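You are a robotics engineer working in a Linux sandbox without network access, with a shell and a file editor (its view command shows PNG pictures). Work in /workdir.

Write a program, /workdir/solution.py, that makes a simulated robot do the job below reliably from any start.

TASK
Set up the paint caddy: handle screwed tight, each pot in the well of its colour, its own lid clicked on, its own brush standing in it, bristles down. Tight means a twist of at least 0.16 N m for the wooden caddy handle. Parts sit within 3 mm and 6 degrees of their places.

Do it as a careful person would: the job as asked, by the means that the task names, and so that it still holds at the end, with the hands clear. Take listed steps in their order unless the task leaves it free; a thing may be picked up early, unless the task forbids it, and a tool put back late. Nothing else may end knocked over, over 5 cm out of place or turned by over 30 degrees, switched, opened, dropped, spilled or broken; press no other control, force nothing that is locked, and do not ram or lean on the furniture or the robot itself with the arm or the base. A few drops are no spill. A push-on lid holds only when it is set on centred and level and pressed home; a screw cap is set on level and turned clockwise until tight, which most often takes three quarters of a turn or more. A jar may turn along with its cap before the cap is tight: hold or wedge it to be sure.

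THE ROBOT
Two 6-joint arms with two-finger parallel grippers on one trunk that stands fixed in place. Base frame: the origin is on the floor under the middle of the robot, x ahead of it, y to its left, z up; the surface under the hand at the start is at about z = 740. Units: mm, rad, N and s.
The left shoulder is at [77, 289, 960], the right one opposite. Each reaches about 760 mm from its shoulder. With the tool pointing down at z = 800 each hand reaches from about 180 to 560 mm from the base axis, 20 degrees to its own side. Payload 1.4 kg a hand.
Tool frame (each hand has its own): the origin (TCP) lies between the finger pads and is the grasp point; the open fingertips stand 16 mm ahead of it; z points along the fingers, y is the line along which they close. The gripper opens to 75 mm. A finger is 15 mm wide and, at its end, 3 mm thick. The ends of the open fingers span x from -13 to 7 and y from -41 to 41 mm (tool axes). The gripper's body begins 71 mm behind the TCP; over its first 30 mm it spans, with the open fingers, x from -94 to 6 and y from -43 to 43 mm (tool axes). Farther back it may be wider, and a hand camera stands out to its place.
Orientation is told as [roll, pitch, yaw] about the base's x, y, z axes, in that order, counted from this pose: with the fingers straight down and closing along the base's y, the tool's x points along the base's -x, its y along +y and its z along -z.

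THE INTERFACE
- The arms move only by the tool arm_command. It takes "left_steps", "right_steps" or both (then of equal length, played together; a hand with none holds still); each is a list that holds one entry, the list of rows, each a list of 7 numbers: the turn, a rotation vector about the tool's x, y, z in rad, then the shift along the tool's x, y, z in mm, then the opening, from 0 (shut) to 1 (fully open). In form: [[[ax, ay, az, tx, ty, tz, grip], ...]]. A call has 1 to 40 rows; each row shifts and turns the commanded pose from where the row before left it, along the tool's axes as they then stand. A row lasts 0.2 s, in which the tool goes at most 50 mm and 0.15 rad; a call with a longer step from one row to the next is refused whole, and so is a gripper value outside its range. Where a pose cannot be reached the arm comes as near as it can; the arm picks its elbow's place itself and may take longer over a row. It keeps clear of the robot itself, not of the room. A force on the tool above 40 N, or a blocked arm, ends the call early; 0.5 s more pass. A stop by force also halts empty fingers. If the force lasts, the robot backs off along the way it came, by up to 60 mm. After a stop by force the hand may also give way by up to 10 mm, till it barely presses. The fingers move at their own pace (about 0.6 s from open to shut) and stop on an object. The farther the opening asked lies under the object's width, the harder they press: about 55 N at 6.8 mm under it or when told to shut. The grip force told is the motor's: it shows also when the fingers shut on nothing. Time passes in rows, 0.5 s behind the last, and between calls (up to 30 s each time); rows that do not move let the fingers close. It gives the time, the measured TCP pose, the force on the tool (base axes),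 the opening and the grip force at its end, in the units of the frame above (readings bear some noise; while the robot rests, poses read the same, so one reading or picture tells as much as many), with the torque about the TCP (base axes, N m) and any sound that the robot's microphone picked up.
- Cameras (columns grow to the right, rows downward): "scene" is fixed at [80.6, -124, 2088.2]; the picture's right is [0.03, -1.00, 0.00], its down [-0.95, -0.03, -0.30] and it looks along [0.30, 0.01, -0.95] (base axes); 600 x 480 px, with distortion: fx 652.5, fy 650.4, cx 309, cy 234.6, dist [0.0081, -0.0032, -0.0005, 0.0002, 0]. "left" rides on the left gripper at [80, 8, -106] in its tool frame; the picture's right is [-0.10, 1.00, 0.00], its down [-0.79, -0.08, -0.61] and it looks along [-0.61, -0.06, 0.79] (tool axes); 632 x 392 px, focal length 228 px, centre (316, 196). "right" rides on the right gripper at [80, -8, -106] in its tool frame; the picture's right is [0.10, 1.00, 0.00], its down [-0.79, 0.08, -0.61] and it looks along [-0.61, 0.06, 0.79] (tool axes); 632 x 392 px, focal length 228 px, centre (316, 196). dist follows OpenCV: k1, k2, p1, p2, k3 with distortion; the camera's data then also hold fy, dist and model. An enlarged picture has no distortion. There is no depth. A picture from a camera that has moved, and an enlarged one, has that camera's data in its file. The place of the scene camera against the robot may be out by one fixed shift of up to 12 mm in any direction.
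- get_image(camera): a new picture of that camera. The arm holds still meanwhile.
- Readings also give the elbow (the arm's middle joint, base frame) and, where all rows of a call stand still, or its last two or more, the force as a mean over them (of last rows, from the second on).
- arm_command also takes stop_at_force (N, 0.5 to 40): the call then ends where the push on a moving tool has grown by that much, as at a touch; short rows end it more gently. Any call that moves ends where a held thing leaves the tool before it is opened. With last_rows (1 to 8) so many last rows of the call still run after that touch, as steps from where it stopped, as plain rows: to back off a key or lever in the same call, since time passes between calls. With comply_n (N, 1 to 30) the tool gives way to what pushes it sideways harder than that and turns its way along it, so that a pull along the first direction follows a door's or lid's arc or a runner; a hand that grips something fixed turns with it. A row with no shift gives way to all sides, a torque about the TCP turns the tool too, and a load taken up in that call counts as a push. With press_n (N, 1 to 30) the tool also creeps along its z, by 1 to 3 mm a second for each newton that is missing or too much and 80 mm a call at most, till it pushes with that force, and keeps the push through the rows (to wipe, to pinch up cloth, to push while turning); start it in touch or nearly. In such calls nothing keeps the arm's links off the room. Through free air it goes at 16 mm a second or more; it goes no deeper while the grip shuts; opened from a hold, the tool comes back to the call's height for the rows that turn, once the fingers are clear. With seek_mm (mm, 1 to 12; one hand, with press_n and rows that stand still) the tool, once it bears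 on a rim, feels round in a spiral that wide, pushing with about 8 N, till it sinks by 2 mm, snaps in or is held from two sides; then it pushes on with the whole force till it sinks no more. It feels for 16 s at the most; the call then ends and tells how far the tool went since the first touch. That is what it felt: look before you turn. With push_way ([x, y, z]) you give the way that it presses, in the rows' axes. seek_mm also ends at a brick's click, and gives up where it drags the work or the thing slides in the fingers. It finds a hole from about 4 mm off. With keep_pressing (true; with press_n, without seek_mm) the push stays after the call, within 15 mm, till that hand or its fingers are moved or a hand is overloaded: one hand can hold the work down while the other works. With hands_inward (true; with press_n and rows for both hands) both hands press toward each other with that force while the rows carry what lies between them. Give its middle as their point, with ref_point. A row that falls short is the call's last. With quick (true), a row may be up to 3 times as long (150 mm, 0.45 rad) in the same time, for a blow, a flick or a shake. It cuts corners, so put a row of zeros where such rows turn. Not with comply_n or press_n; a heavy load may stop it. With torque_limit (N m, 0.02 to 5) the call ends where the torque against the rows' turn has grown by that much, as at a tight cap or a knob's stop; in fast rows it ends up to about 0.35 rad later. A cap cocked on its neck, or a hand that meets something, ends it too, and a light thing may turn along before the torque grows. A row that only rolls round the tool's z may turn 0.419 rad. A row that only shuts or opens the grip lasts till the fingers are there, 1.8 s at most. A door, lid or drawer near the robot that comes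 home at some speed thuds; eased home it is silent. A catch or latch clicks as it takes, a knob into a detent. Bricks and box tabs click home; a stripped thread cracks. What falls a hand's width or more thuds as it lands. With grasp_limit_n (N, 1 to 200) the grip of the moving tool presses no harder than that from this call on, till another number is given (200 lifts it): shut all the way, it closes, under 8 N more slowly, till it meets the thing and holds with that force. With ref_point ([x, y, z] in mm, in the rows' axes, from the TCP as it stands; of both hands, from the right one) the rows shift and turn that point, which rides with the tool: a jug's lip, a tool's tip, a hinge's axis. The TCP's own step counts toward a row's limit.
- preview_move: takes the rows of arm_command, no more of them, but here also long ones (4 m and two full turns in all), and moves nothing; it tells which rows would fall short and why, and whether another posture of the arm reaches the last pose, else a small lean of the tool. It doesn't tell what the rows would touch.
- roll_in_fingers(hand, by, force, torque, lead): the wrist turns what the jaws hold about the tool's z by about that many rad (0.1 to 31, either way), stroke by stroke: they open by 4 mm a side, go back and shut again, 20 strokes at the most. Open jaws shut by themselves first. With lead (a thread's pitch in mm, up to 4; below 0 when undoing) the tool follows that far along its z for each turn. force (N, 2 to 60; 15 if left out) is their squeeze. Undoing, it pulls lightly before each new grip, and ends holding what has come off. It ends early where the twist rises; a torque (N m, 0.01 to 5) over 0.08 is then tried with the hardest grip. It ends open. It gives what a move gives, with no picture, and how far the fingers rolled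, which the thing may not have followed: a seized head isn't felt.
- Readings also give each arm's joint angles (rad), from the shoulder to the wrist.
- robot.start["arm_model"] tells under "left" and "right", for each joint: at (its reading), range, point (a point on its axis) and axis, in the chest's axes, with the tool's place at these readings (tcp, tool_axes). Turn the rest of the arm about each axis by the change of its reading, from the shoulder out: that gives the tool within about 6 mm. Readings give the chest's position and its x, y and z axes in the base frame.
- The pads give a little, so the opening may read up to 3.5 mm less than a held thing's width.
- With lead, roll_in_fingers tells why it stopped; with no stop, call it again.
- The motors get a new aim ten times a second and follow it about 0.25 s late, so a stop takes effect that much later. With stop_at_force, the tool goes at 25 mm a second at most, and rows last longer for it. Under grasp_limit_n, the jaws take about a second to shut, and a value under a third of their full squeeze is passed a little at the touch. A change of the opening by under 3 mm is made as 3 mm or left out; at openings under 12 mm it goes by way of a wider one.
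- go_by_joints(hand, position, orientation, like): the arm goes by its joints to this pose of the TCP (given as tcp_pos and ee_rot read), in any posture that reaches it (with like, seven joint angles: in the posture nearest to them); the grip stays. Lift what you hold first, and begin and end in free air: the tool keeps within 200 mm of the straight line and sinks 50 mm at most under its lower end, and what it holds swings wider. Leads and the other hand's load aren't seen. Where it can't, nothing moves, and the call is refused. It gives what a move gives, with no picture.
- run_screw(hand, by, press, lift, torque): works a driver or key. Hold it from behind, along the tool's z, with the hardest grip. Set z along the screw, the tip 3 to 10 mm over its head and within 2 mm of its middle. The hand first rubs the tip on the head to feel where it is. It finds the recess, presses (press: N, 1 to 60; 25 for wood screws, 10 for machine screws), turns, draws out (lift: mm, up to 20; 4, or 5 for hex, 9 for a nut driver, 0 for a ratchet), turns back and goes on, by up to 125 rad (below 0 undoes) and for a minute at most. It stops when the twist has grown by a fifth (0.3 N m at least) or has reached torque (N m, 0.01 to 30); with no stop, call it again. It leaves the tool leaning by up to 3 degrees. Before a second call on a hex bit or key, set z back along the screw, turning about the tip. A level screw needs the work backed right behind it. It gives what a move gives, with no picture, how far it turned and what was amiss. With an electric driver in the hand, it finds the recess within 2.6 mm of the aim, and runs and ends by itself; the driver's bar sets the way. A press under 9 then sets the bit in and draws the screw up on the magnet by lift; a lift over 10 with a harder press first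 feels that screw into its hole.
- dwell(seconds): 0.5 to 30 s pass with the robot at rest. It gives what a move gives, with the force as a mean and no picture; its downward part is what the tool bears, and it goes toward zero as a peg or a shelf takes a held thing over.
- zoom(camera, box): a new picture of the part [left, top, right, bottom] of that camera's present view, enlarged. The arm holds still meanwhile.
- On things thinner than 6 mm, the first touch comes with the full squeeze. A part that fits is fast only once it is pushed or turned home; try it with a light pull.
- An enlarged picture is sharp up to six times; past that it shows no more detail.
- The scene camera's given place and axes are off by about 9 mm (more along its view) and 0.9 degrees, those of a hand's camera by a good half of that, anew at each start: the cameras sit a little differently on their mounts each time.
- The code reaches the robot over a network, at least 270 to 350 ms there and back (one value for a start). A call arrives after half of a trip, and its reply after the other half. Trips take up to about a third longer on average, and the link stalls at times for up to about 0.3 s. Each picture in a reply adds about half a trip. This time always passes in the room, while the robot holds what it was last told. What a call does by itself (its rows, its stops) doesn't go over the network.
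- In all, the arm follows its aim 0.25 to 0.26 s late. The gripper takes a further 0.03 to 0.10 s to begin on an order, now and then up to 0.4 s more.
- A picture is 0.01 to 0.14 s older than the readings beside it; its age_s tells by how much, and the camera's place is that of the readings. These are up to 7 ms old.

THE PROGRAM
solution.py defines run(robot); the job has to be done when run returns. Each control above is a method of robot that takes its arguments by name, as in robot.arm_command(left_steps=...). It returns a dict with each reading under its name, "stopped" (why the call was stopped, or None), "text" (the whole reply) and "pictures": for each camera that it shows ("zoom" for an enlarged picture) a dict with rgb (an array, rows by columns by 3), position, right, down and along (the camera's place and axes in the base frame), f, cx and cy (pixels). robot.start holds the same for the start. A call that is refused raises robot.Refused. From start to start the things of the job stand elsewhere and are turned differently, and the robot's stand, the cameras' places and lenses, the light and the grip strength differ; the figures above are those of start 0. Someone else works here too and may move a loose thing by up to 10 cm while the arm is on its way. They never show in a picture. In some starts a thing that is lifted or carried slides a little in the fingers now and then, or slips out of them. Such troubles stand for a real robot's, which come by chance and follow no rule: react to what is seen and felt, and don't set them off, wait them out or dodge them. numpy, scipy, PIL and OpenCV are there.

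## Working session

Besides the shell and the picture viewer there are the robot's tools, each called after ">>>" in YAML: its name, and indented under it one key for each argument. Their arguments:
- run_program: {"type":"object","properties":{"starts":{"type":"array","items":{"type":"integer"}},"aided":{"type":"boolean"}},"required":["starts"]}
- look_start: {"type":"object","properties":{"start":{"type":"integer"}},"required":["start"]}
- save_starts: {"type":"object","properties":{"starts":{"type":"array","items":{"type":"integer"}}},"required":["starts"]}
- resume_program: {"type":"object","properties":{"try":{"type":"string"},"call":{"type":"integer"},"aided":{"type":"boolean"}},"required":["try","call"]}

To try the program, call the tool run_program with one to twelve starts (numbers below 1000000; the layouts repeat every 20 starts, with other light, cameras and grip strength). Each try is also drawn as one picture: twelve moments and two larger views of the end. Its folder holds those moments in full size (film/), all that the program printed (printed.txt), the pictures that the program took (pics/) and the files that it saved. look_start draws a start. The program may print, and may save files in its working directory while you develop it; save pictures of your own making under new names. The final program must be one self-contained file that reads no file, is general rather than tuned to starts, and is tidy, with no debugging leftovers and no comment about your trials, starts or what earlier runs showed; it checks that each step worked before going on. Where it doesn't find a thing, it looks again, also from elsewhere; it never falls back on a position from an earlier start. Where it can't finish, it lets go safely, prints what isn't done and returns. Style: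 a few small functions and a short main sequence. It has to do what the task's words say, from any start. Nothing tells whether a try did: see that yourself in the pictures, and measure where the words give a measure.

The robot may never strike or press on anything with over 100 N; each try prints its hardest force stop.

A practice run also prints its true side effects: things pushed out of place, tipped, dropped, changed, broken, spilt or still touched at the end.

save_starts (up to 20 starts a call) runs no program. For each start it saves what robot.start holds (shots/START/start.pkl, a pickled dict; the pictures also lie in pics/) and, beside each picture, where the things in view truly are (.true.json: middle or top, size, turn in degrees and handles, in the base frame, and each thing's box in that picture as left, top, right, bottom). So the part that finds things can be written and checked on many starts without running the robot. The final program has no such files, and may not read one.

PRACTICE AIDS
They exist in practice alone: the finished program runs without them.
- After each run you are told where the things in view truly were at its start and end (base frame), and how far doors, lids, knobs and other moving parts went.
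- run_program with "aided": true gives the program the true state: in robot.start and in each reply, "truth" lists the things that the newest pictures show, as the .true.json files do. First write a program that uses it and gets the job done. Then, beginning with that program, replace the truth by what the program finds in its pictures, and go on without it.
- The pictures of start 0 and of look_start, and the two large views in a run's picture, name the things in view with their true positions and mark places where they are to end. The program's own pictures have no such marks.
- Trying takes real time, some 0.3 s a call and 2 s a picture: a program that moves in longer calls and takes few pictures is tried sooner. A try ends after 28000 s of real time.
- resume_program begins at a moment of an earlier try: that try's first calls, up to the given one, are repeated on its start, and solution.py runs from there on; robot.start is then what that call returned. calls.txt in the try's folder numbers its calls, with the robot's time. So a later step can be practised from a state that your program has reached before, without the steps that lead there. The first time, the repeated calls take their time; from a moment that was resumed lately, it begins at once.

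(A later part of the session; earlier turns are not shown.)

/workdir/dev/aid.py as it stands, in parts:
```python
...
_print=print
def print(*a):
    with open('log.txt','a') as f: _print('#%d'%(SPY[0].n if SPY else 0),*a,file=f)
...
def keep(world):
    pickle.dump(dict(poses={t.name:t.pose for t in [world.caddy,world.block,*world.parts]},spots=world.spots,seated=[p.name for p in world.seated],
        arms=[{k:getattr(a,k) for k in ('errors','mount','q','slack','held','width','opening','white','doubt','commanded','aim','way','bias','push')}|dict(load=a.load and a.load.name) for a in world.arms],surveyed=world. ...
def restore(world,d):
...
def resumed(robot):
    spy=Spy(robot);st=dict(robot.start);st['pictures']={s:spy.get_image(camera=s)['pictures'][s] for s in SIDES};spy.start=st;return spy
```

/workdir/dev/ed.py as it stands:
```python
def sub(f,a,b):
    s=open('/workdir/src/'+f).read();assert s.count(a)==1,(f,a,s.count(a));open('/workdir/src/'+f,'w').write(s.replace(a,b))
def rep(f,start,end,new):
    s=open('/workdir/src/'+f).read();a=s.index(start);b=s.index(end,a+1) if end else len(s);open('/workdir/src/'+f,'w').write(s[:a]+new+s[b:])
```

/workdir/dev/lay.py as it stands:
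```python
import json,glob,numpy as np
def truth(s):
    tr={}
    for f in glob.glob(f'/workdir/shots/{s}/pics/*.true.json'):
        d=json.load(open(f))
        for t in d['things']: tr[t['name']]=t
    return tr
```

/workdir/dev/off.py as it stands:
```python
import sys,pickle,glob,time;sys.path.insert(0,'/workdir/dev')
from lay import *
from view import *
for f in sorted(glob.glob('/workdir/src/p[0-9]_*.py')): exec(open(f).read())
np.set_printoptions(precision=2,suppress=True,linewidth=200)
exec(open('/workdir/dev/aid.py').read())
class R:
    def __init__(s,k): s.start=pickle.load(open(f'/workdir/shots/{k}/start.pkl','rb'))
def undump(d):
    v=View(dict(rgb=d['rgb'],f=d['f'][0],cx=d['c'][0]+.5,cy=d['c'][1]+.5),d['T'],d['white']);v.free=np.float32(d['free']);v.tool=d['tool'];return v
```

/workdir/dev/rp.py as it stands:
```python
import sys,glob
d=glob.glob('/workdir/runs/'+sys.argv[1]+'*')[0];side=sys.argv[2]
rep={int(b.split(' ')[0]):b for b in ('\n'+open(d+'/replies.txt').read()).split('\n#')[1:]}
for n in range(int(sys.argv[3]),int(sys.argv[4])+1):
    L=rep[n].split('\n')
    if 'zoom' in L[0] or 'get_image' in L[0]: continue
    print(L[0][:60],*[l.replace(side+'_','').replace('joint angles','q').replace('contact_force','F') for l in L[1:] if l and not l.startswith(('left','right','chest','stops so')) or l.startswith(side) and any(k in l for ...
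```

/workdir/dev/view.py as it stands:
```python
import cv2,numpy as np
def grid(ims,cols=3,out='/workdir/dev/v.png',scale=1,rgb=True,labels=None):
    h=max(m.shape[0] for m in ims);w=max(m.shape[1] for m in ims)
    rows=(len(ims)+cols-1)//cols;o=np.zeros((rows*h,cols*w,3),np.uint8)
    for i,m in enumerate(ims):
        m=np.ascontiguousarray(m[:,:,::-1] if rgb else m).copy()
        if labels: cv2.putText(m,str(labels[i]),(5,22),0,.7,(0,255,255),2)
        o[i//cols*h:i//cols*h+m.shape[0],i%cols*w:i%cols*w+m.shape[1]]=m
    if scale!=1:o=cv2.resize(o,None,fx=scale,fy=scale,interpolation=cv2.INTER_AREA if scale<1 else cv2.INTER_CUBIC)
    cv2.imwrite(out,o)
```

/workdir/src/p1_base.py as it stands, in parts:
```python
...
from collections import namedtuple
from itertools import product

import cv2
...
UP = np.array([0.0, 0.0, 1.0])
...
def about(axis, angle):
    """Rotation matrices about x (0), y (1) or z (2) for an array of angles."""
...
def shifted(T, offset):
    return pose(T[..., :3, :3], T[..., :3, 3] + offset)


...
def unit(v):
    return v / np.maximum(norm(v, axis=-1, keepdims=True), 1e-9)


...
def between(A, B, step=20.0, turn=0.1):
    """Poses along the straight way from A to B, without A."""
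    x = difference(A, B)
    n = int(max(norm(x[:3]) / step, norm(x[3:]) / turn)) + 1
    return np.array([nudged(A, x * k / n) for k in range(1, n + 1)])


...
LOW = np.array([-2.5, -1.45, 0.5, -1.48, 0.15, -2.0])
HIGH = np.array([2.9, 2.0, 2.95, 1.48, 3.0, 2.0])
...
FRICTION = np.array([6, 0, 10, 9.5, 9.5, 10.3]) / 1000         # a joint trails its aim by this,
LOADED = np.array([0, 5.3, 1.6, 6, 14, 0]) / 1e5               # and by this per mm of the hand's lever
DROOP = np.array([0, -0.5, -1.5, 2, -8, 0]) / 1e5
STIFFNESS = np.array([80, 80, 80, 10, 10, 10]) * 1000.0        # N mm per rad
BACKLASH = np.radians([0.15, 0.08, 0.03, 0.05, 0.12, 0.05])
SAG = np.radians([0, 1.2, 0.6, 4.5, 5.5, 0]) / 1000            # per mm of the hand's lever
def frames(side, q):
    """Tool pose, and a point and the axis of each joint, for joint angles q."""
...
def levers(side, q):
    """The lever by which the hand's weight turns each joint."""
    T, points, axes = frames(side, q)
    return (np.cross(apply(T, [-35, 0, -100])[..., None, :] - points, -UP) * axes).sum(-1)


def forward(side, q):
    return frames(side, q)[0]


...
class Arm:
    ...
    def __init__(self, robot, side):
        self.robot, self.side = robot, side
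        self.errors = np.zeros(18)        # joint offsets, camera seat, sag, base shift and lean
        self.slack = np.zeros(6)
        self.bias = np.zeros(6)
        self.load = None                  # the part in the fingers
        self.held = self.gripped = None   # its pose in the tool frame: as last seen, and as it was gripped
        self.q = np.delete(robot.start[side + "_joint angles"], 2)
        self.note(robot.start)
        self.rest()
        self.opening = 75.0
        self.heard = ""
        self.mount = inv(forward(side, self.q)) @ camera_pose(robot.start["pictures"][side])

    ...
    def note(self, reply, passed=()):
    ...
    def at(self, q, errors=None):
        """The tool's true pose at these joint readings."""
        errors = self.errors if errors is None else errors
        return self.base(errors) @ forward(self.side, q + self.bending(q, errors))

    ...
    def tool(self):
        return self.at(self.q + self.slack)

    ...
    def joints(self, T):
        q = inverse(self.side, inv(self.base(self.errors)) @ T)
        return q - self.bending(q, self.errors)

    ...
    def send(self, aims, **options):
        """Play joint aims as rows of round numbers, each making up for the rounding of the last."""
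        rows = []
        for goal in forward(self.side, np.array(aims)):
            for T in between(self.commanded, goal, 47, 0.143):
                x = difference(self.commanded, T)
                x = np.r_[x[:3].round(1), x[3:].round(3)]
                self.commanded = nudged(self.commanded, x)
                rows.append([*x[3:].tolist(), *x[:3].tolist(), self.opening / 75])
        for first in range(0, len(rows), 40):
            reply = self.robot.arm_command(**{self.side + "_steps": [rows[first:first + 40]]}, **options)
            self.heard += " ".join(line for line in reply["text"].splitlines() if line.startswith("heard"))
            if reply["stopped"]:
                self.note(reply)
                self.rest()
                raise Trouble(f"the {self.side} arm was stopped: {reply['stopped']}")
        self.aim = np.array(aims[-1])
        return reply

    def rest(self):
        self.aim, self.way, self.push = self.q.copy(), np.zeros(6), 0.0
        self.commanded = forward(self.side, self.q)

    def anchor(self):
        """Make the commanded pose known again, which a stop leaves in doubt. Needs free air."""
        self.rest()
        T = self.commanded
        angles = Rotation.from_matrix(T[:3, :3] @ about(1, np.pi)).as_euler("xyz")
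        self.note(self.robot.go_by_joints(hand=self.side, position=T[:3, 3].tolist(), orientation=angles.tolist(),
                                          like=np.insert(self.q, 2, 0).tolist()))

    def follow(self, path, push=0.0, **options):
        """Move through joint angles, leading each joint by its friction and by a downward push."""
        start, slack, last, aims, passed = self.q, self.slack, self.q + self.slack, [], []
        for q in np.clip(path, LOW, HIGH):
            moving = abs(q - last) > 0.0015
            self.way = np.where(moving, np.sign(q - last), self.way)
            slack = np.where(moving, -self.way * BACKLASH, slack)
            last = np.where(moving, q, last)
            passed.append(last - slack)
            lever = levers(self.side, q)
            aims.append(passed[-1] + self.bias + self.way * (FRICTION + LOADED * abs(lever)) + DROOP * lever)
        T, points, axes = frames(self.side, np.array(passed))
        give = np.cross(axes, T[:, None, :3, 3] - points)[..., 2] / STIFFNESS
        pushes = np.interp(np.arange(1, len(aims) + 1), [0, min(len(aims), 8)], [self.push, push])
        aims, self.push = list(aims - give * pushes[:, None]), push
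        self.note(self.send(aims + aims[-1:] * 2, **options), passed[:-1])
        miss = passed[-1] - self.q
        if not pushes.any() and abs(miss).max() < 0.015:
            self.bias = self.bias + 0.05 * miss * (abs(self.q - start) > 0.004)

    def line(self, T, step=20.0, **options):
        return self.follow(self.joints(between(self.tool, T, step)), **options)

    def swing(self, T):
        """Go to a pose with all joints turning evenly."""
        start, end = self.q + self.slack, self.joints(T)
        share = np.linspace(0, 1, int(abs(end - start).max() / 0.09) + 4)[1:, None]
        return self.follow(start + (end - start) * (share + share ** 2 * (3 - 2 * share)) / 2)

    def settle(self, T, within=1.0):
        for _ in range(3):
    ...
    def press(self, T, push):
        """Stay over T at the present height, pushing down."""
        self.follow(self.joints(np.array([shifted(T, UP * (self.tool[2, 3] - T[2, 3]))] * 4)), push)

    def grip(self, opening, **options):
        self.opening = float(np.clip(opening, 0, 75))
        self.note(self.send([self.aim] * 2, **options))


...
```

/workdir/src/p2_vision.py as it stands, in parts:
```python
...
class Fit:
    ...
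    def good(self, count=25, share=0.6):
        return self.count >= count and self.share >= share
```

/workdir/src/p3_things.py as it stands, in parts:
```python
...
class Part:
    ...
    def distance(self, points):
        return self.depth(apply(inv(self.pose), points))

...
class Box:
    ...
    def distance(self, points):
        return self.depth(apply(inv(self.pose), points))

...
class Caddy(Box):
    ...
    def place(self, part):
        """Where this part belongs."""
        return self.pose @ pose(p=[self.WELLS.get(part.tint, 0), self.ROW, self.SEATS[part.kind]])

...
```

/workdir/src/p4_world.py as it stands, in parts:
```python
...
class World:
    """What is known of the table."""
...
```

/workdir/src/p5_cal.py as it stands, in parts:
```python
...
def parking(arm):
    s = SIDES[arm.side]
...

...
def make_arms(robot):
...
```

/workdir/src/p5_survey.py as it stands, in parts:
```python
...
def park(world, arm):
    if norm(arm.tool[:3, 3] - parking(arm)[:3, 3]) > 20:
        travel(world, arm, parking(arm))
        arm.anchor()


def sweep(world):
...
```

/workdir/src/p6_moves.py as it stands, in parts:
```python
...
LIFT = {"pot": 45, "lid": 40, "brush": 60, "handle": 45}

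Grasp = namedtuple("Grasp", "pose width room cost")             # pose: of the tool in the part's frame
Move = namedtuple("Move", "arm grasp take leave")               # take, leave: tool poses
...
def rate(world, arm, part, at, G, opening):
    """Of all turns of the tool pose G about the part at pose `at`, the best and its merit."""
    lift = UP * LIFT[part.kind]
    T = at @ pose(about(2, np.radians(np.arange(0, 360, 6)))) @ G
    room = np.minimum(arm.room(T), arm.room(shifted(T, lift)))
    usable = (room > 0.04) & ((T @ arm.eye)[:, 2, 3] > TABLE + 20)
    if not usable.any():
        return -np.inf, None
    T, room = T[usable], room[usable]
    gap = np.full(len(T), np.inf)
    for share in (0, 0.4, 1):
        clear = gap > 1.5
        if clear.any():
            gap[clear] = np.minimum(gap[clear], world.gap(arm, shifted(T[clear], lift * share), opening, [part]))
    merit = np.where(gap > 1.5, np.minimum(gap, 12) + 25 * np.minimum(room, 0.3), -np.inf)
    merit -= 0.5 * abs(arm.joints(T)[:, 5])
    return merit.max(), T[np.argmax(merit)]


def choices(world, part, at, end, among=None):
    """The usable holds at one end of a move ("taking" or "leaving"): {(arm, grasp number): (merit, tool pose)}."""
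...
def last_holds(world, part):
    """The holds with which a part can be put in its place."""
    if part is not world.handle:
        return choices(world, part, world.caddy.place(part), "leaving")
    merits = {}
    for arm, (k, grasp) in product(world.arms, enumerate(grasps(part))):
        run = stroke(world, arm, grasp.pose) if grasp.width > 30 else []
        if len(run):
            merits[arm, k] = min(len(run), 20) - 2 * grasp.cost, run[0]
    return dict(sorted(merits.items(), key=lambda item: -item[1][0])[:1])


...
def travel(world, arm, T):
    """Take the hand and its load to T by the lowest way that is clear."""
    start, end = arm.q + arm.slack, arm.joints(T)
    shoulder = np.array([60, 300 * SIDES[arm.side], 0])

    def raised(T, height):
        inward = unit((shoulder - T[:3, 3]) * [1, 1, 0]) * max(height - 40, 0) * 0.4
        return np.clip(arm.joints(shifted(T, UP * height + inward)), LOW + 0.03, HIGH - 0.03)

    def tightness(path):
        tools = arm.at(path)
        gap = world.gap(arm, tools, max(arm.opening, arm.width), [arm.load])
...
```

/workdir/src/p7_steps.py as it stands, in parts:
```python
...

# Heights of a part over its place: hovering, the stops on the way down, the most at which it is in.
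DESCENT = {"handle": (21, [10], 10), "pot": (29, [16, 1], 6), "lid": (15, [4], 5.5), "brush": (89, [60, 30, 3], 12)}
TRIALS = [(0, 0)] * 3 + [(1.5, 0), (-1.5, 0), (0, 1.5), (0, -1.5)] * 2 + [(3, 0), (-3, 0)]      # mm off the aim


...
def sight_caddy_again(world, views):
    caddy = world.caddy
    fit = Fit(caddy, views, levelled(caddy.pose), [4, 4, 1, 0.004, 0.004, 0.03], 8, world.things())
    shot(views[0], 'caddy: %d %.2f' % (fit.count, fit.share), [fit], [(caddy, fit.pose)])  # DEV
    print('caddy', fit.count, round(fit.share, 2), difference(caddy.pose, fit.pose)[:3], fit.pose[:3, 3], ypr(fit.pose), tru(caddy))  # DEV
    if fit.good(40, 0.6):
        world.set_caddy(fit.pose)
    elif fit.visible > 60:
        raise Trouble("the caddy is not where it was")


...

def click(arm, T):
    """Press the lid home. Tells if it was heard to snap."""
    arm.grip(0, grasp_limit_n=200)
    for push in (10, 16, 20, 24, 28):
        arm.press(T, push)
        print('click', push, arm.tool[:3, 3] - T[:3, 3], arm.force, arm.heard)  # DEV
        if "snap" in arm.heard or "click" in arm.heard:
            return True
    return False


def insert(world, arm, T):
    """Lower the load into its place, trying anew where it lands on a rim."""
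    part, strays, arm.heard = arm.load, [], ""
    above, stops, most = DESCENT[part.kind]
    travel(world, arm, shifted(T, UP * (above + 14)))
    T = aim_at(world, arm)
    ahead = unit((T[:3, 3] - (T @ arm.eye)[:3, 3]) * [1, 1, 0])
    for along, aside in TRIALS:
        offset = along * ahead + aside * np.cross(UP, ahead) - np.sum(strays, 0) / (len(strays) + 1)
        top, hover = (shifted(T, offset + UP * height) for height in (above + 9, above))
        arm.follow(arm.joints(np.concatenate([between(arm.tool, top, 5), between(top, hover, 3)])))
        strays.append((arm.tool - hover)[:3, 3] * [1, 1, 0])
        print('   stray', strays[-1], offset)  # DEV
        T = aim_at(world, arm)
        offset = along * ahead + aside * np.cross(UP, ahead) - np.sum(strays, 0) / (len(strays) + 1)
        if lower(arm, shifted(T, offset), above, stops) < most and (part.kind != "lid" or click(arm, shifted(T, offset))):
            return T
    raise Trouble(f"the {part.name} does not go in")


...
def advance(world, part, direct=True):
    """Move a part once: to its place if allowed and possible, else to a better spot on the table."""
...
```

```bash
cd /workdir && python3 dev/rp.py 030_start72 left 330 340 | cut -c1-250; python3 dev/rp.py 030_start72 left 385 393 | cut -c1-250;python3 dev/rp.py 030_start68 right 396 400 | cut -c1-250;  python3 dev/rp.py 030_start55 left 534 542 | cut -c1-250; cat runs/0[123]*/replies.txt | grep "joint angles" | sed 's/.*\[//; s/\]//' | python3 -c "
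import sys,numpy as np
q=np.array([[float(x) for x in l.split(',')] for l in sys.stdin]);print(q.min(0),q.max(0));print(np.histogram(q[:,1],np.arange(.9,1.4,.03))[0])"
```

```text
332 arm_command {'left_steps': 22} clock: 745.5 tcp_pos: [501.1, 401.2, 845.8] F: [0.3, -0.8, 0.5] q: [-0.208, 0.672, 0.0, 1.454, 0.717, 1.625, 0.024]
334 arm_command {'left_steps': 5} clock: 747.9 tcp_pos: [500.3, 399.8, 831.8] F: [1.2, -0.5, 1.2] q: [-0.209, 0.674, 0.0, 1.513, 0.642, 1.613, 0.021]
336 arm_command {'left_steps': 6} clock: 750.6 tcp_pos: [502.4, 400.8, 814.3] F: [-1.8, -1.0, 0.9] q: [-0.211, 0.7, 0.0, 1.545, 0.572, 1.613, 0.017]
337 arm_command {'left_steps': 8} clock: 753.0 tcp_pos: [506.3, 401.7, 806.4] F: [-0.3, -1.0, 0.2] q: [-0.211, 0.716, 0.0, 1.553, 0.534, 1.611, 0.017]
338 arm_command {'left_steps': 5} clock: 754.9 tcp_pos: [505.5, 401.7, 805.1] F: [-0.9, -1.2, 0.3] q: [-0.211, 0.719, 0.0, 1.553, 0.538, 1.611, 0.017]
339 arm_command {'left_steps': 2} clock: 756.2 tcp_pos: [505.4, 401.8, 805.1] F: [-0.9, -0.1, 0.4] q: [-0.211, 0.719, 0.0, 1.553, 0.538, 1.611, 0.017]
340 arm_command {'left_steps': 10} clock: 759.1 tcp_pos: [498.8, 400.5, 853.0] F: [-1.1, -0.2, -1.1] q: [-0.211, 0.625, 0.0, 1.508, 0.679, 1.613, 0.017]
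385 arm_command {'right_steps': 19} clock: 850.4 tcp_pos: [240.0, 506.4, 1043.6] F: [-0.2, -0.5, -0.7] q: [-0.834, -0.113, 0.0, 1.676, 1.239, 1.573, -0.122]
386 go_by_joints {'hand': 'right', 'position': [246.7, -499. clock: 851.6 tcp_pos: [240.0, 506.4, 1043.6] F: [-0.3, 0.1, 0.6] q: [-0.834, -0.113, 0.0, 1.676, 1.239, 1.573, -0.122]
387 arm_command {'left_steps': 14} clock: 874.0 tcp_pos: [509.3, 397.9, 843.4] F: [-2.9, -0.2, -0.3] q: [-0.202, 0.707, 0.0, 1.403, 0.738, 1.609, 0.016]
389 arm_command {'left_steps': 5} clock: 876.5 tcp_pos: [507.6, 400.9, 832.7] F: [2.4, 1.0, 0.3] q: [-0.208, 0.7, 0.0, 1.463, 0.667, 1.609, 0.009]
391 arm_command {'left_steps': 6} clock: 879.3 tcp_pos: [508.0, 401.4, 811.8] F: [-0.9, -0.1, 0.0] q: [-0.209, 0.73, 0.0, 1.503, 0.593, 1.611, 0.016]
392 arm_command {'left_steps': 7} clock: 881.6 tcp_pos: [507.6, 402.2, 799.8] F: [-0.1, -0.3, 0.2] q: [-0.209, 0.75, 0.0, 1.518, 0.557, 1.611, 0.007]
393 arm_command {'left_steps': 2, 'grasp_limit_n': 20} clock: 884.6 tcp_pos: [507.5, 402.4, 799.5] F: [-0.5, -0.7, 2.3] q: [-0.211, 0.75, 0.0, 1.52, 0.555, 1.611, 0.005]
396 arm_command {'right_steps': 5} clock: 919.0 tcp_pos: [313.0, 268.8, 824.9] F: [-0.7, 0.6, 0.4] q: [1.147, 1.019, 0.0, 1.075, 0.279, 1.55, -0.003]
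398 arm_command {'right_steps': 6} clock: 921.7 tcp_pos: [310.2, 271.2, 805.1] F: [1.1, 0.1, 1.7] q: [1.155, 1.052, 0.0, 1.093, 0.225, 1.564, 0.01]
399 arm_command {'right_steps': 6} clock: 923.7 tcp_pos: [308.8, 271.0, 794.2] F: [0.4, -0.1, 1.4] q: [1.155, 1.068, 0.0, 1.108, 0.195, 1.557, 0.003]
400 arm_command {'right_steps': 2, 'grasp_limit_n': 20} clock: 927.1 tcp_pos: [307.9, 270.7, 792.0] F: [0.0, -0.5, 2.3] q: [1.155, 1.068, 0.0, 1.117, 0.185, 1.552, -0.003]
536 arm_command {'left_steps': 24} clock: 1089.2 tcp_pos: [524.0, -154.1, 946.1] F: [2.3, -1.7, 0.5] q: [0.791, 0.937, 0.0, 0.836, 0.45, 1.672, 0.138]
538 arm_command {'left_steps': 6} clock: 1091.8 tcp_pos: [523.0, -152.9, 931.0] F: [2.2, -2.8, 1.3] q: [0.792, 0.925, 0.0, 0.918, 0.379, 1.676, 0.136]
540 arm_command {'left_steps': 8} clock: 1094.8 tcp_pos: [522.2, -152.4, 894.0] F: [0.7, -0.2, 0.4] q: [0.794, 0.941, 0.0, 1.033, 0.248, 1.681, 0.138]
541 arm_command {'left_steps': 6} clock: 1096.8 tcp_pos: [523.4, -147.8, 875.9] F: [-1.6, 0.1, 0.3] q: [0.789, 0.963, 0.0, 1.052, 0.227, 1.686, 0.138]
542 arm_command {'left_steps': 5} clock: 1098.6 tcp_pos: [524.8, -152.3, 887.4] F: [-0.9, -0.4, -0.3] q: [0.791, 0.955, 0.0, 1.038, 0.227, 1.681, 0.141]
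[-0.913 -0.929  0.     0.459 -1.023  0.429 -1.93 ] [1.339 1.386 0.    2.674 1.52  2.581 1.934]
[689 322 234 155 132 151  80  65  22  28  17   8   6   7   0   3]
```

```bash
cd /workdir && python3 -c "
import pickle,numpy as np,glob
np.set_printoptions(precision=1,suppress=True,linewidth=200)
for r,k in (('72',0),('68',1),('55',0)):
  for f in sorted(glob.glob('runs/030_start%s/w*.pkl'%r))[:8]:
    d=pickle.load(open(f,'rb'));a=d['arms'][k];print(r,f[-8:],a['bias']*1000,(a['aim']-a['q'])*1000,a['way'])
"
```

```text
72 w097.pkl [-0.4  0.9 -0.8  0.3 -0.2 -1. ] [-1.6 -0.4 -1.1 -0.3 -2.1  0.5] [0. 0. 0. 0. 0. 0.]
72 w115.pkl [-0.6  0.5 -1.5  1.1 -0.4 -1.1] [  6.5 -31.2  19.6  -0.8  10.3   1. ] [ 1. -1.  1.  1.  1. -1.]
72 w331.pkl [-0.8 -2.6  3.7 -4.3 -3.  -1.9] [ -5.8 -34.2 -12.6   5.1 -13.7 -10.7] [-1. -1. -1.  1. -1. -1.]
72 w338.pkl [-0.8 -2.6  3.7 -4.3 -3.  -1.9] [ -6.4  50.1 -41.2  23.6 -20.6 -15.5] [-1.  1. -1.  1. -1. -1.]
72 w386.pkl [-0.5 -1.   2.1 -3.  -1.8 -0.7] [-0.8 -0.3 -0.8  0.1  0.3  1.2] [0. 0. 0. 0. 0. 0.]
72 w409.pkl [-1.  -1.2  2.2 -2.5 -1.4 -0.8] [   5.4   42.6 -151.4  115.5    7.7  -10.5] [ 1. -1. -1.  1.  1. -1.]
72 w433.pkl [-1.  -1.2  2.2 -2.5 -1.4 -0.8] [   5.    13.8 -103.8  106.3  -12.9  -11.5] [ 1. -1. -1.  1. -1. -1.]
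72 w456.pkl [-1.  -1.2  2.2 -2.5 -1.4 -0.8] [  5.5   9.4 -81.5  93.  -13.8  -7.4] [ 1. -1. -1.  1. -1. -1.]
68 w099.pkl [-0.5 -0.4 -0.5  0.7 -1.1 -0.9] [-1.  -1.   0.6 -0.5 -0.4 -0.9] [0. 0. 0. 0. 0. 0.]
68 w117.pkl [-0.5  0.4 -1.1  1.1 -0.8 -0.5] [  4.8 -13.8 -18.2  10.3 -15.9  -0.7] [ 1. -1. -1.  1. -1.  1.]
68 w338.pkl [ 1.1  2.2 -3.8  4.2  4.4  2.3] [  6.7 -24.  -28.5  21.4  13.6  10.3] [ 1. -1. -1.  1.  1.  1.]
68 w345.pkl [ 1.1  2.2 -3.8  4.2  4.4  2.3] [ -4.7  50.2 -36.4  29.9  -2.3  -7.7] [-1.  1. -1.  1. -1. -1.]
68 w393.pkl [-0.2  0.6 -0.9  1.3  2.6  0.9] [ 0.3 -1.3  0.9 -1.   2.9  4.2] [0. 0. 0. 0. 0. 0.]
68 w416.pkl [-0.4 -0.5  0.7 -0.8  1.9 -0.4] [  5.4 -28.  -20.   18.4  -6.5   7.4] [ 1. -1. -1.  1. -1.  1.]
68 w440.pkl [-0.4 -0.9 -0.2 -2.8  1.6  0.1] [ -4.9 -26.9 -27.9  19.5 -10.   10.5] [-1. -1. -1.  1. -1.  1.]
68 w460.pkl [-0.6 -1.2  0.2 -2.9  1.1 -0.1] [ 0.6 -1.9  0.6 -0.1  3.3  5.5] [0. 0. 0. 0. 0. 0.]
55 w097.pkl [ 0.5 -0.9  2.1 -1.   2.   1.5] [-0.6 -1.1  0.4 -1.3 -0.3 -0.5] [0. 0. 0. 0. 0. 0.]
55 w116.pkl [ 0.2  0.   0.5 -0.5  2.1  0.9] [ -3.8 -29.   13.   11.3  18.   -7.6] [-1. -1.  1.  1.  1. -1.]
55 w332.pkl [-0.6  1.8 -1.8  1.5  0.7  3.1] [  5.2 -13.8 -35.8  26.   -8.7  -6.8] [ 1. -1. -1.  1. -1. -1.]
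55 w355.pkl [-0.3  2.2 -2.3  3.6  1.2  3.2] [ -6.3 -24.7 -22.1  17.6  -8.6  12.5] [-1. -1. -1.  1. -1.  1.]
55 w378.pkl [-0.6  3.  -3.7  5.8  1.   3.4] [ -5.5 -24.2 -20.   18.7  -8.8  13.9] [-1. -1. -1.  1. -1.  1.]
55 w401.pkl [-0.7  2.5 -3.7  6.8  1.2  3.7] [  5.7 -23.7 -25.2  17.5  -6.8  10.5] [ 1. -1. -1.  1. -1.  1.]
55 w424.pkl [-1.2  5.2 -7.8  8.   1.3  3.2] [  4.2 -18.4 -40.3  28.   -6.8  13. ] [ 1. -1. -1.  1. -1.  1.]
55 w451.pkl [-0.4  5.1 -7.8  7.6  0.9  3.8] [  4.  -20.2 -22.3  25.1  -5.7  14.5] [ 1. -1. -1.  1. -1.  1.]
```

```bash
cd /workdir && python3 dev/rp.py 030_start72 left 396 411 | cut -c1-420; python3 -c "
import pickle,numpy as np,glob
np.set_printoptions(precision=3,suppress=True,linewidth=200)
for f in ('409','433','456'):
    a=pickle.load(open('runs/030_start72/w%s.pkl'%f,'rb'))['arms'][0];print(a['aim'],a['q'])"; grep -h "out of reach" runs/0[23]*/replies.txt | sed 's/.*as far as the arm can: //; s/row [0-9]*//g' | cut -c1-200 | sort | uniq -c | sort -rn | head
```

```text
396 arm_command {'left_steps': 13} clock: 891.3 tcp_pos: [531.6, 128.6, 849.1] F: [-0.2, 0.8, 0.4] q: [0.36, 0.894, 0.0, 1.049, 0.911, 1.613, 0.035]
399 arm_command {'left_steps': 8} clock: 894.9 tcp_pos: [535.7, 136.4, 837.8] F: [-0.5, 0.2, 1.2] q: [0.34, 0.902, 0.0, 1.08, 0.866, 1.607, 0.024]
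402 arm_command {'left_steps': 7} clock: 898.3 tcp_pos: [534.1, 130.4, 826.0] F: [0.5, -0.4, 0.8] q: [0.351, 0.92, 0.0, 1.096, 0.836, 1.6, 0.031]
403 arm_command {'left_steps': 7} clock: 900.7 tcp_pos: [533.8, 130.7, 810.9] F: [0.0, 0.0, 1.0] q: [0.351, 0.937, 0.0, 1.124, 0.791, 1.606, 0.033]
404 arm_command {'left_steps': 6} clock: 902.7 tcp_pos: [533.2, 131.3, 807.8] F: [0.7, 0.0, 3.7] q: [0.353, 0.941, 0.0, 1.129, 0.787, 1.606, 0.026]
405 arm_command {'left_steps': 6} clock: 904.7 tcp_pos: [533.6, 131.4, 808.2] F: [-0.1, -0.4, 3.7] q: [0.353, 0.941, 0.0, 1.129, 0.787, 1.607, 0.024]
406 arm_command {'left_steps': 2} clock: 906.8 tcp_pos: [534.4, 132.1, 809.2] F: [0.2, -0.6, -0.4] q: [0.349, 0.939, 0.0, 1.129, 0.785, 1.606, 0.024] left hand out of reach, approached as far as the arm can: row 1 (row 1: the arm can't take that pose from this posture; short by 0.0 mm and 0.052 rad)
407 arm_command {'left_steps': 10} clock: 909.7 tcp_pos: [530.5, 133.9, 854.5] F: [-0.4, 0.3, -0.8] q: [0.349, 0.826, 0.0, 1.157, 0.827, 1.607, 0.024]
410 arm_command {'left_steps': 15} clock: 916.1 tcp_pos: [399.4, 216.8, 837.7] F: [0.9, -0.6, 0.0] q: [0.236, 0.134, 0.0, 2.37, 0.033, 1.55, -0.037]
[0.355 0.867 1.007 0.943 1.614 0.013] [0.349 0.825 1.158 0.827 1.607 0.023]
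[ 0.414  0.667  1.507  0.304  1.222 -0.507] [ 0.409  0.653  1.61   0.197  1.234 -0.495]
[0.897 0.988 1.042 0.423 2.566 0.882] [0.891 0.978 1.123 0.33  2.58  0.89 ]
      1  (: the arm would meet the robot's body; short by 16.0 mm and 0.052 rad)
      1  (: the arm would meet the other arm; short by 20.0 mm and 0.035 rad)
      1  (: the arm can't take that pose from this posture; short by 0.0 mm and 0.052 rad)
      1  (: joint 4 at its end (1 is at the shoulder); short by 8.0 mm and 0.017 rad)
      1  (: joint 4 at its end (1 is at the shoulder); short by 6.0 mm and 0.14 rad)
      1  (: joint 4 at its end (1 is at the shoulder); short by 4.0 mm and 0.07 rad)
      1  (: joint 4 at its end (1 is at the shoulder); short by 15.0 mm and 0.035 rad)
```

```bash
cd /workdir && cat > /tmp/a.py <<'E'
exec(open('/workdir/dev/off.py').read())
np.set_printoptions(precision=3,suppress=True,linewidth=200)
for f in ('386','409','433','456','480','507'):
    a=pickle.load(open('runs/030_start72/w%s.pkl'%f,'rb'))['arms'][0];_print(forward('left',a['aim'])[:3,3],forward('left',a['q'])[:3,3],a['commanded'][:3,3])
E
python3 /tmp/a.py; awk '/^#386 =====/,/^#480/' runs/030_start72/log.txt | grep " at \|stray\|down\|press\|===" | cut -c1-100
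```

```text
[ 239.9  506.4 1043.7] [ 240.   506.2 1043.4] [ 239.9  506.4 1043.7]
[538.66  129.858 873.112] [530.5 133.9 854.5] [538.662 129.877 873.146]
[535.442  51.127 867.272] [529.6  58.4 850.2] [535.438  51.165 867.249]
[521.495 -83.633 883.888] [522.7 -77.6 871.8] [521.465 -83.599 883.903]
[ 529.136 -146.028  891.276] [ 526.3 -144.7  879.5] [ 529.142 -146.053  891.286]
[537.95  130.519 885.451] [529.7 135.  867.4] [537.898 130.484 885.446]
#386 ===== red pot left tilt 15.0 stop None
#392 at [0.6 0.4 0.5] [ 0.  -0.3  0.7]
#399    stray [ 0.4 -0.2 -0. ] [ 0.  0. -0.]
#402 down 16 [ 0.7 -0.6 17.1] [0.5 0.4 0.6]
#403 down 1 [ 0.3 -0.9  1.9] [0.3 0.1 0.5]
#404 press [-0.3 -0.4 -1.1] [ 0.9 -0.4  3.2]
#409 ===== yellow pot left tilt 30.0 stop None
#415 at [ 0.1 -0.5 -6.2] [-1.1 -0.1  0.4]
#416 at [ 1.5 -0.8 -5.2] [ 0.4  0.1 -0.6]
#423    stray [-1.   0.1 -0. ] [ 0.  0. -0.]
#426 down 16 [-1.3  0.8 14.7] [-0.1  0.4  0.5]
#427 down 1 [-1.6  0.9  0.4] [0.  0.6 1.2]
#428 press [-1.4  0.9 -0.3] [-1.9  1.3  3.7]
#433 ===== green pot left tilt 60.0 stop None
#439 at [-0.6 -0.2  1.3] [-2.5  0.1  0.3]
#446    stray [0.7 1.2 0. ] [0. 0. 0.]
#449 down 16 [-0.   0.3 16.4] [-0.3  0.4  0.4]
#450 down 1 [-0.1  0.6  0.1] [-0.3  0.4  0.6]
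#451 press [-0.  -0.1 -1.1] [-1.2  2.3  3.2]
#456 ===== blue pot left tilt 60.0 stop None
#462 at [-0.7  0.4  3.7] [-3.3  0.5  0.5]
#463 at [-0.4  0.3  3.9] [-2.4  0.6  0.4]
#470    stray [-1.2  5.  -0. ] [0. 0. 0.]
#473 down 16 [-1.8  2.3 12.4] [-0.8  1.2  0.2]
#474 down 1 [-1.5  1.3 -0.3] [-1.4  1.7  1.4]
#475 press [-0.8  1.7 -1.9] [-2.1  2.1  3.2]
```

```bash
cd /workdir && grep "caddy [0-9]" runs/030_start60/log.txt | awk '{print $1,$3,$4,$(NF-4),$(NF-3),$(NF-1)}' | tr -d '(),[' | awk '{k=$4" "$5; if(k!=p) print; p=k}' | head -20; head -4 runs/030_start60/log.txt | cut -c1-200; for r in 026_start22 026_start43 029_start60 029_start69 030_start51 030_start55 030_start66 030_start68 030_start72; do echo $r $(grep "caddy [0-9]" runs/$r/log.txt | awk '{print $4}' | sort -n | head -8); done; grep -il "someone\|moved" runs/030_start60/*.txt
```

```text
#149 260 0.96 535.0 -65.0 -91.0
#180 132 0.99 534.0 -65.0 -91.0
#271 132 1.0 535.0 -65.0 -91.0
#26 cal left [1.  0.7 1.2 0.7 1.8 0.7 1.7 0.9 0.9 1.7 0.8] [531.7 -69.7] [-0.   0.7 -0.4  0.5 -1.   1. ] [-1.7 -2.6  7.5] [-0.1 -0.   0.  -0.3] [-0. -1.]
#49 cal right [0.7 0.7 0.3 0.6 0.4 1.9 1.  1.  0.8 0.7 0.7] [539.2 -69.2] [-0.   0.5  0.1 -0.7  1.2  1.1] [ 0.1  3.2 -8.4] [-0.1  0.  -0.  -0.2] [ 0.1 -1.2]
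#53 check 173 0.9829545454545454 [-0.8  0.3  0.   0.   0.   0. ]
#97 locate brush block [(0.46, 487, 0.79), (0.38, 352, 0.54), (0.32, 270, 0.45), (0.31, 222, 0.41), (0.25, 166, 0.27)]
026_start22 0.0 0.0 0.0 0.83 0.83 0.83 0.87 0.88
026_start43 0.99 0.99 1.0 1.0 1.0 1.0 1.0 1.0
029_start60 0.88 0.91 0.95 0.97 0.97 0.98 0.98 0.98
029_start69 0.93 0.95 0.95 0.95 0.96 0.97 0.98 0.98
030_start51 0.0 0.0 0.86 0.87 0.88 0.89 0.9 0.9
030_start55 0.0 0.0 0.0 0.9 0.9 0.9 0.9 0.91
030_start66 0.68 0.69 0.69 0.71 0.75 0.75 0.77 0.78
030_start68 0.6 0.7 0.8 0.81 0.81 0.81 0.83 0.86
030_start72 0.0 0.0 0.0 0.5 0.76 0.84 0.88 0.9
```

```bash
cd /workdir && cp -r src src_old3 && cat > /tmp/e.py <<'E'
exec(open('/workdir/dev/ed.py').read())
f='p1_base.py'
sub(f,'''        self.bias = np.zeros(6)
''','''        self.drift = 0                    # rows played since the commanded pose was last known for sure
''')
sub(f,'''            if reply["stopped"]:
                self.note(reply)''','''            self.drift += 1000 if reply["stopped"] or "out of reach" in reply["text"] else len(rows[first:first + 40])
            if reply["stopped"]:
                self.note(reply)''')
rep(f,'    def anchor(self)','    def line(self','''    def anchor(self):
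        """Make the commanded pose known again where a stop or many rows left it in doubt. Needs free air."""
        if self.drift < 120:
            return
        T = forward(self.side, self.q)
        angles = Rotation.from_matrix(T[:3, :3] @ about(1, np.pi)).as_euler("xyz")
        with suppress(self.robot.Refused):
            reply = self.robot.go_by_joints(hand=self.side, position=T[:3, 3].tolist(), orientation=angles.tolist(),
                                            like=np.insert(self.q, 2, 0).tolist())
            self.rest()
            self.note(reply)
            self.drift = 0

    def yielding(self, q, pushes):
        """How far the joints give under downward pushes, which lean a little where the wrist is too weak."""
        T, points, axes = frames(self.side, q)
        reach = T[:, None, :3, 3] - points
        out, drop = reach[:, 3] * [1, 1, 0], np.maximum(-reach[:, 3, 2], 50)
        aside = np.clip((pushes * norm(out, axis=1) - WRIST_TORQUE) / drop, 0, pushes / 4)
        forces = unit(out) * aside[:, None] - UP * pushes[:, None]
        return (np.cross(axes, reach) * forces[:, None]).sum(-1) / STIFFNESS

    def follow(self, path, push=0.0):
        """Move through joint angles, leading each joint by its friction and by a downward push."""
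        slack, last, aims, passed = self.slack, self.q + self.slack, [], []
        for q in np.clip(path, LOW, HIGH):
            moving = abs(q - last) > 0.0015
            self.way = np.where(moving, np.sign(q - last), self.way)
            slack = np.where(moving, -self.way * BACKLASH, slack)
            last = np.where(moving, q, last)
            passed.append(last - slack)
            lever = levers(self.side, q)
            aims.append(passed[-1] + self.way * (FRICTION + LOADED * abs(lever)) + DROOP * lever)
        pushes = np.interp(np.arange(1, len(aims) + 1), [0, min(len(aims), 8)], [self.push, push])
        aims, self.push = list(aims + self.yielding(np.array(passed), pushes)), push
        self.note(self.send(aims + aims[-1:] * 2), passed[:-1])

''')
sub(f,'''    def line(self, T, step=20.0, **options):
        return self.follow(self.joints(between(self.tool, T, step)), **options)''','''    def line(self, T, step=20.0):
        self.follow(self.joints(between(self.tool, T, step)))''')
sub(f,'''        return self.follow(start + (end''','''        self.follow(start + (end''')
sub(f,'''from itertools import product
''','''from contextlib import suppress
from itertools import product
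''')
sub(f,'''BACKLASH =''','''WRIST_TORQUE = 1200.0                                          # N mm that a push may ask of it
BACKLASH =''')
sub('p5_survey.py','''        travel(world, arm, parking(arm))
        arm.anchor()
''','''        travel(world, arm, parking(arm))
''')
f='p6_moves.py'
sub(f,'''    start, end = arm.q + arm.slack, arm.joints(T)
''','''    arm.anchor()
    start, end = arm.q + arm.slack, arm.joints(T)
''')
sub(f,'''    lift = UP * LIFT[part.kind]
    T = at @''','''    lift = UP * max(LIFT[part.kind], (DESCENT[part.kind][0] + 12) * (world.caddy.distance(at[:3, 3]) < 0))
    T = at @''')
sub(f,'''    if part is not world.handle:
        return choices(world, part, world.caddy.place(part), "leaving")
''','''    if part is not world.handle:
        holds = choices(world, part, world.caddy.place(part), "leaving")
        if part.kind == "lid" and holds:
            overhang = {key: norm((T[:3, 3] - frames(key[0].side, key[0].joints(T))[1][3])[:2]) for key, (_, T) in holds.items()}
            return {key: holds[key] for key in holds if overhang[key] < max(110, min(overhang.values()) + 10)}
        return holds
''')
sub(f,'''Grasp = namedtuple''','''# Heights of a part over its place: hovering, the stops on the way down, the most at which it is in.
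DESCENT = {"handle": (21, [10], 10), "pot": (29, [16, 1], 6), "lid": (15, [4], 5.5), "brush": (89, [60, 30, 3], 12)}

Grasp = namedtuple''')
f='p7_steps.py'
rep(f,'# Heights of a part','TRIALS','')
sub(f,'''    if fit.good(40, 0.6):
        world.set_caddy''','''    if fit.good(40, 0.5):
        world.set_caddy''')
rep(f,'def click(','def insert','''def click(arm, T):
    """Press the lid home, ever harder. Tells if it was heard to snap."""
    arm.grip(0, grasp_limit_n=200)
    with suppress(Trouble):
        for push in (10, 16, 20, 24, 28):
            if "snap" not in arm.heard:
                arm.press(T, push)
                print('click', push, arm.tool[:3, 3] - T[:3, 3], arm.force, arm.heard)  # DEV
    return "snap" in arm.heard


''')
sub(f,'''        top, hover = (shifted(T, offset + UP * height) for height in (above + 9, above))
''','''        top, hover = (shifted(T, offset + UP * height) for height in (above + 9, above))
        if arm.drift > 1000:
            arm.line(top, 5)
            arm.anchor()
''')
sub('../dev/aid.py',"'way','bias','push'","'way','drift','push'")
E
python3 /tmp/e.py; cat > dev/res.py <<'E'


def run(robot):
    robot = resumed(robot)
    world = World(make_arms(robot))
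    restore(world, STATE)
    for arm in world.arms:
        arm.drift = 1000
    experiment(world)
E
cat > /tmp/x.py <<'E'
STATE='/workdir/runs/030_start66/w510.pkl'
def experiment(world):
    for lid in world.lids:
        while lid not in world.seated: advance(world,lid)
E
dev/build.sh ../dev/aid.py ../dev/res.py /tmp/x.py
```

```text
(no output)
```

>>> resume_program:
  try: "030_start66"
  call: 510
  aided: true

```text
start 66: the program ran to its end; ended at 1323 s after 123 calls; force stops 0; side effects: none; picture: runs/031_start66/film.png
truly, at the start (base frame, mm): paint caddy middle [667.0, -200.0, 764.0], turned 93.0 degrees; red paint pot middle [392.0, 344.0, 771.0], turned 156.0 degrees; red chubby brush middle [455.0, -326.0, 822.0], turned -89.0 degrees; yellow paint pot middle [571.0, 241.0, 771.0], turned 22.0 degrees; yellow chubby brush middle [456.0, -372.0, 822.0], turned -89.0 degrees; green paint pot middle [608.0, 334.0, 771.0], turned -9.0 degrees; green chubby brush middle [457.0, -418.0, 822.0], turned -89.0 degrees; blue paint pot middle [543.0, 19.0, 771.0], turned 149.0 degrees; blue chubby brush middle [455.0, -280.0, 822.0], turned -89.0 degrees; wooden caddy handle middle [329.0, -241.0, 757.0], turned 123.0 degrees; red funnel lid middle [674.0, 129.0, 751.0], turned 85.0 degrees; yellow funnel lid middle [501.0, -84.0, 751.0], turned 98.0 degrees; green funnel lid middle [544.0, -178.0, 751.0], turned -41.0 degrees; blue funnel lid middle [380.0, 32.0, 751.0], turned 8.0 degrees; brush block middle [456.0, -349.0, 764.0], turned -89.0 degrees
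truly, at the end (base frame, mm): paint caddy middle [666.0, -199.0, 764.0], turned 93.0 degrees; red paint pot middle [668.0, -337.0, 779.0], turned 49.0 degrees; red chubby brush middle [455.0, -326.0, 822.0], turned -89.0 degrees; yellow paint pot middle [664.0, -261.0, 779.0], turned -8.0 degrees; yellow chubby brush middle [456.0, -372.0, 822.0], turned -89.0 degrees; green paint pot middle [658.0, -138.0, 779.0], turned 180.0 degrees; green chubby brush middle [457.0, -418.0, 822.0], turned -89.0 degrees; blue paint pot middle [654.0, -62.0, 779.0], turned 115.0 degrees; blue chubby brush middle [455.0, -280.0, 822.0], turned -89.0 degrees; wooden caddy handle middle [660.0, -200.0, 827.0], turned -76.0 degrees; red funnel lid middle [668.0, -337.0, 811.0], turned 4.0 degrees; yellow funnel lid middle [664.0, -261.0, 811.0], turned 112.0 degrees; green funnel lid middle [658.0, -138.0, 811.0], turned -56.0 degrees; blue funnel lid middle [654.0, -62.0, 811.0], turned -26.0 degrees; leaflet middle [851.0, -26.0, 873.0], turned -88.0 degrees; brush block middle [456.0, -349.0, 764.0], turned -89.0 degrees
```

```bash
cd /workdir && grep "====\|click\|STOP\|!\|press\| at " runs/031_start66/log.txt | cut -c1-110
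```

```text
#2 ===== red lid right tilt 30.0 stop None
#11 at [-1.  -0.5  0.1] [0.3 0.1 0.7]
#22 press [-1.6 -0.8  1.7] [ 1.3 -0.4  0.3]
#24 click 10 [-2.   1.  -3.3] [-1.6 -0.3 12.1] 
#25 click 16 [-1.5  1.  -6. ] [-2.3  0.2 18.9] 
#26    ! heard: snap
#26 click 20 [ -3.6  -0.3 -11.6] [-2.7  1.  24. ] heard: snap
#31 ===== yellow lid right tilt 38.0 stop None
#38 at [-1.1 -0.3 -0.8] [ 0.2 -0.   0.8]
#49 press [-1.7  0.6  1. ] [ 1.4 -0.7  1.4]
#51 click 10 [-2.1  0.9 -2.3] [-3.6 -0.9 10. ] 
#52 click 16 [-2.8  1.  -4.1] [ 0.3 -0.9 12.2] 
#53 click 20 [-1.5  1.2 -5.9] [-6.6 -2.8 21.7] 
#54    ! heard: snap
#54 click 24 [-4.2  0.1 -8.5] [-1.9 -1.  20.5] heard: snap
#59 ===== green lid right tilt 45.0 stop None
#66 at [-0.2 -0.9 -0.4] [-1.1 -1.   0.6]
#77 press [-0.7 -0.2 -0.2] [ 0.7 -0.7  3. ]
#79 click 10 [-1.3  0.8 -3.7] [-0.9 -0.6 11. ] 
#80 click 16 [ 0.2 -1.  -6.4] [-4.3  0.1 17.8] 
#81    STOPPED stopped in row 6 (right hand): the arm was blocked; the commanded pose is now the measured one
#81    ! heard: snap
#86 ===== blue lid right tilt 45.0 stop None
#93 at [-1.2 -0.5 -1.3] [0.  0.2 1. ]
#104 press [ 0.2  0.  -0.5] [-1.5 -0.8  2.2]
#106 click 10 [-1.3  0.1 -2.8] [2.2 0.9 7.7] 
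#107 click 16 [-0.2  0.6 -6.3] [-5.6 -2.9 16.6] 
#108    STOPPED stopped in row 6 (right hand): the arm was blocked; the commanded pose is now the measured one
#115 press [-0.4 -0.6 -1. ] [-0.   0.5  4.4]
#117 click 10 [-0.5 -0.8 -4. ] [-1.5  0.2 11.2] 
#118    STOPPED stopped in row 6 (right hand): the arm was blocked; the commanded pose is now the measured one
#118    ! heard: snap
```

```bash
cd /workdir && sed -i 's|0, pushes / 4)|0, 0.3 * pushes)|' src/p1_base.py; sed -i "s/'contact_force','hand'))/'contact_force','hand','width'))/" dev/rp.py; python3 dev/rp.py 029_start69 right 103 107 | cut -c1-330; python3 dev/rp.py 029_start69 left 471 475 | cut -c1-330;  python3 dev/rp.py 029_start69 left 529 533 | cut -c1-330; grep -h -B3 "left the tool" runs/02[1-8]*43/log.txt | cut -c1-150 | head -12; grep -A14 "^#163 \|^#522 \|^#580 " runs/029_start69/log.txt | grep "found red pot\|found brown" | sort -u
```

```text
103 arm_command {'right_steps': 6} clock: 276.6 tcp_pos: [517.6, -202.5, 763.5] F: [-0.6, 0.6, 1.1] width: 59.0 q: [0.206, 0.843, 0.0, 1.51, 0.464, 1.566, 0.026]
104 arm_command {'right_steps': 2, 'grasp_limit_n': 30} clock: 278.8 tcp_pos: [516.7, -202.6, 761.2] F: [0.6, 0.5, 1.8] width: 35.3 q: [0.206, 0.845, 0.0, 1.52, 0.452, 1.566, 0.03]
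105 arm_command {'right_steps': 8} clock: 281.6 tcp_pos: [516.8, -199.8, 808.0] F: [0.8, 0.2, -0.8] width: 25.6 q: [0.211, 0.759, 0.0, 1.466, 0.592, 1.564, 0.028] stopped in row 8 (right hand): the held thing left the tool; the commanded pose is now the measured one
106 arm_command {'right_steps': 7} clock: 283.8 tcp_pos: [515.5, -201.5, 826.7] F: [0.8, 0.0, -0.2] width: 0.0 q: [0.208, 0.731, 0.0, 1.435, 0.658, 1.564, 0.028]
107 arm_command {'right_steps': 12} clock: 287.4 tcp_pos: [368.0, -32.4, 800.5] F: [-0.3, -0.5, 0.1] width: 0.0 q: [0.665, 0.607, 0.0, 1.765, 0.492, 1.447, 0.0]
471 arm_command {'left_steps': 2, 'grasp_limit_n': 20} clock: 1078.1 tcp_pos: [414.8, 414.6, 792.4] F: [-0.5, -0.2, 1.8] width: 47.2 q: [-0.316, 0.74, 0.0, 1.578, 0.831, 1.564, 0.0]
472 arm_command {'left_steps': 8} clock: 1080.5 tcp_pos: [415.7, 411.5, 836.6] F: [-0.5, -0.1, -1.7] width: 47.2 q: [-0.307, 0.663, 0.0, 1.517, 0.965, 1.564, 0.0]
474 arm_command {'left_steps': 13} clock: 1083.8 tcp_pos: [463.8, 220.2, 883.9] F: [-2.7, 0.3, -0.8] width: 32.0 q: [0.188, 0.787, 0.0, 1.114, 1.251, 1.559, 0.012] heard: thud stopped in row 8 (left hand): the held thing left the tool; the commanded pose is now the measured one
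475 arm_command {'left_steps': 2} clock: 1085.2 tcp_pos: [463.6, 219.1, 884.1] F: [-1.1, 0.1, -0.6] width: 43.2 q: [0.19, 0.785, 0.0, 1.115, 1.25, 1.559, 0.012]
529 arm_command {'left_steps': 2, 'grasp_limit_n': 20} clock: 1224.3 tcp_pos: [539.8, 272.1, 763.1] F: [-0.6, 0.1, 2.1] width: 47.2 q: [0.14, 1.07, 0.0, 1.079, 0.859, 1.738, -0.253]
530 arm_command {'left_steps': 8} clock: 1226.7 tcp_pos: [541.1, 271.9, 809.7] F: [0.6, 0.8, -1.9] width: 47.2 q: [0.14, 1.007, 0.0, 1.011, 0.986, 1.738, -0.257]
532 arm_command {'left_steps': 22} clock: 1233.1 tcp_pos: [338.2, 15.9, 821.9] F: [-0.3, -0.1, 0.3] width: 19.8 q: [0.789, 0.677, 0.0, 1.541, 0.82, 1.553, 0.0] stopped in row 19 (left hand): the held thing left the tool; the commanded pose is now the measured one
533 arm_command {'left_steps': 2} clock: 1234.6 tcp_pos: [338.3, 16.0, 822.0] F: [1.0, 0.6, 0.1] width: 30.6 q: [0.789, 0.677, 0.0, 1.541, 0.82, 1.555, 0.0]
#616 at [-1.2  1.7  2.5] [ 0.  -0.1  0.7]
#617 width 47.2
#619 held yellow pot 59 1.0 [-1.1 -0.6  0. ] [-0.2  1.6] [575.6 453.6 814.7] ([578.0, 453.0, 814.0], -60.0, 0)
#620    STOPPED stopped in row 5 (left hand): the held thing left the tool; the commanded pose is now the measured one
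#620 Setback: the left arm was stopped: stopped in row 5 (left hand): the held thing left the tool; the commanded pose is now the measured one
#163   found brown handle [ 481.8 -178.   758. ] 0.0 ([483.0, -178.0, 757.0], 110.0, 88)
#163   found red pot [414.9 416.1 771. ] 1.0 ([418.0, 415.0, 771.0], -170.0, 0)
#522   found red pot [526.2 277.6 764. ] 0.0 ([528.0, 277.0, 764.0], -111.0, 90)
#580   found red pot [260.3  89.5 771. ] 1.0 ([264.0, 90.0, 771.0], 145.0, 0)
```

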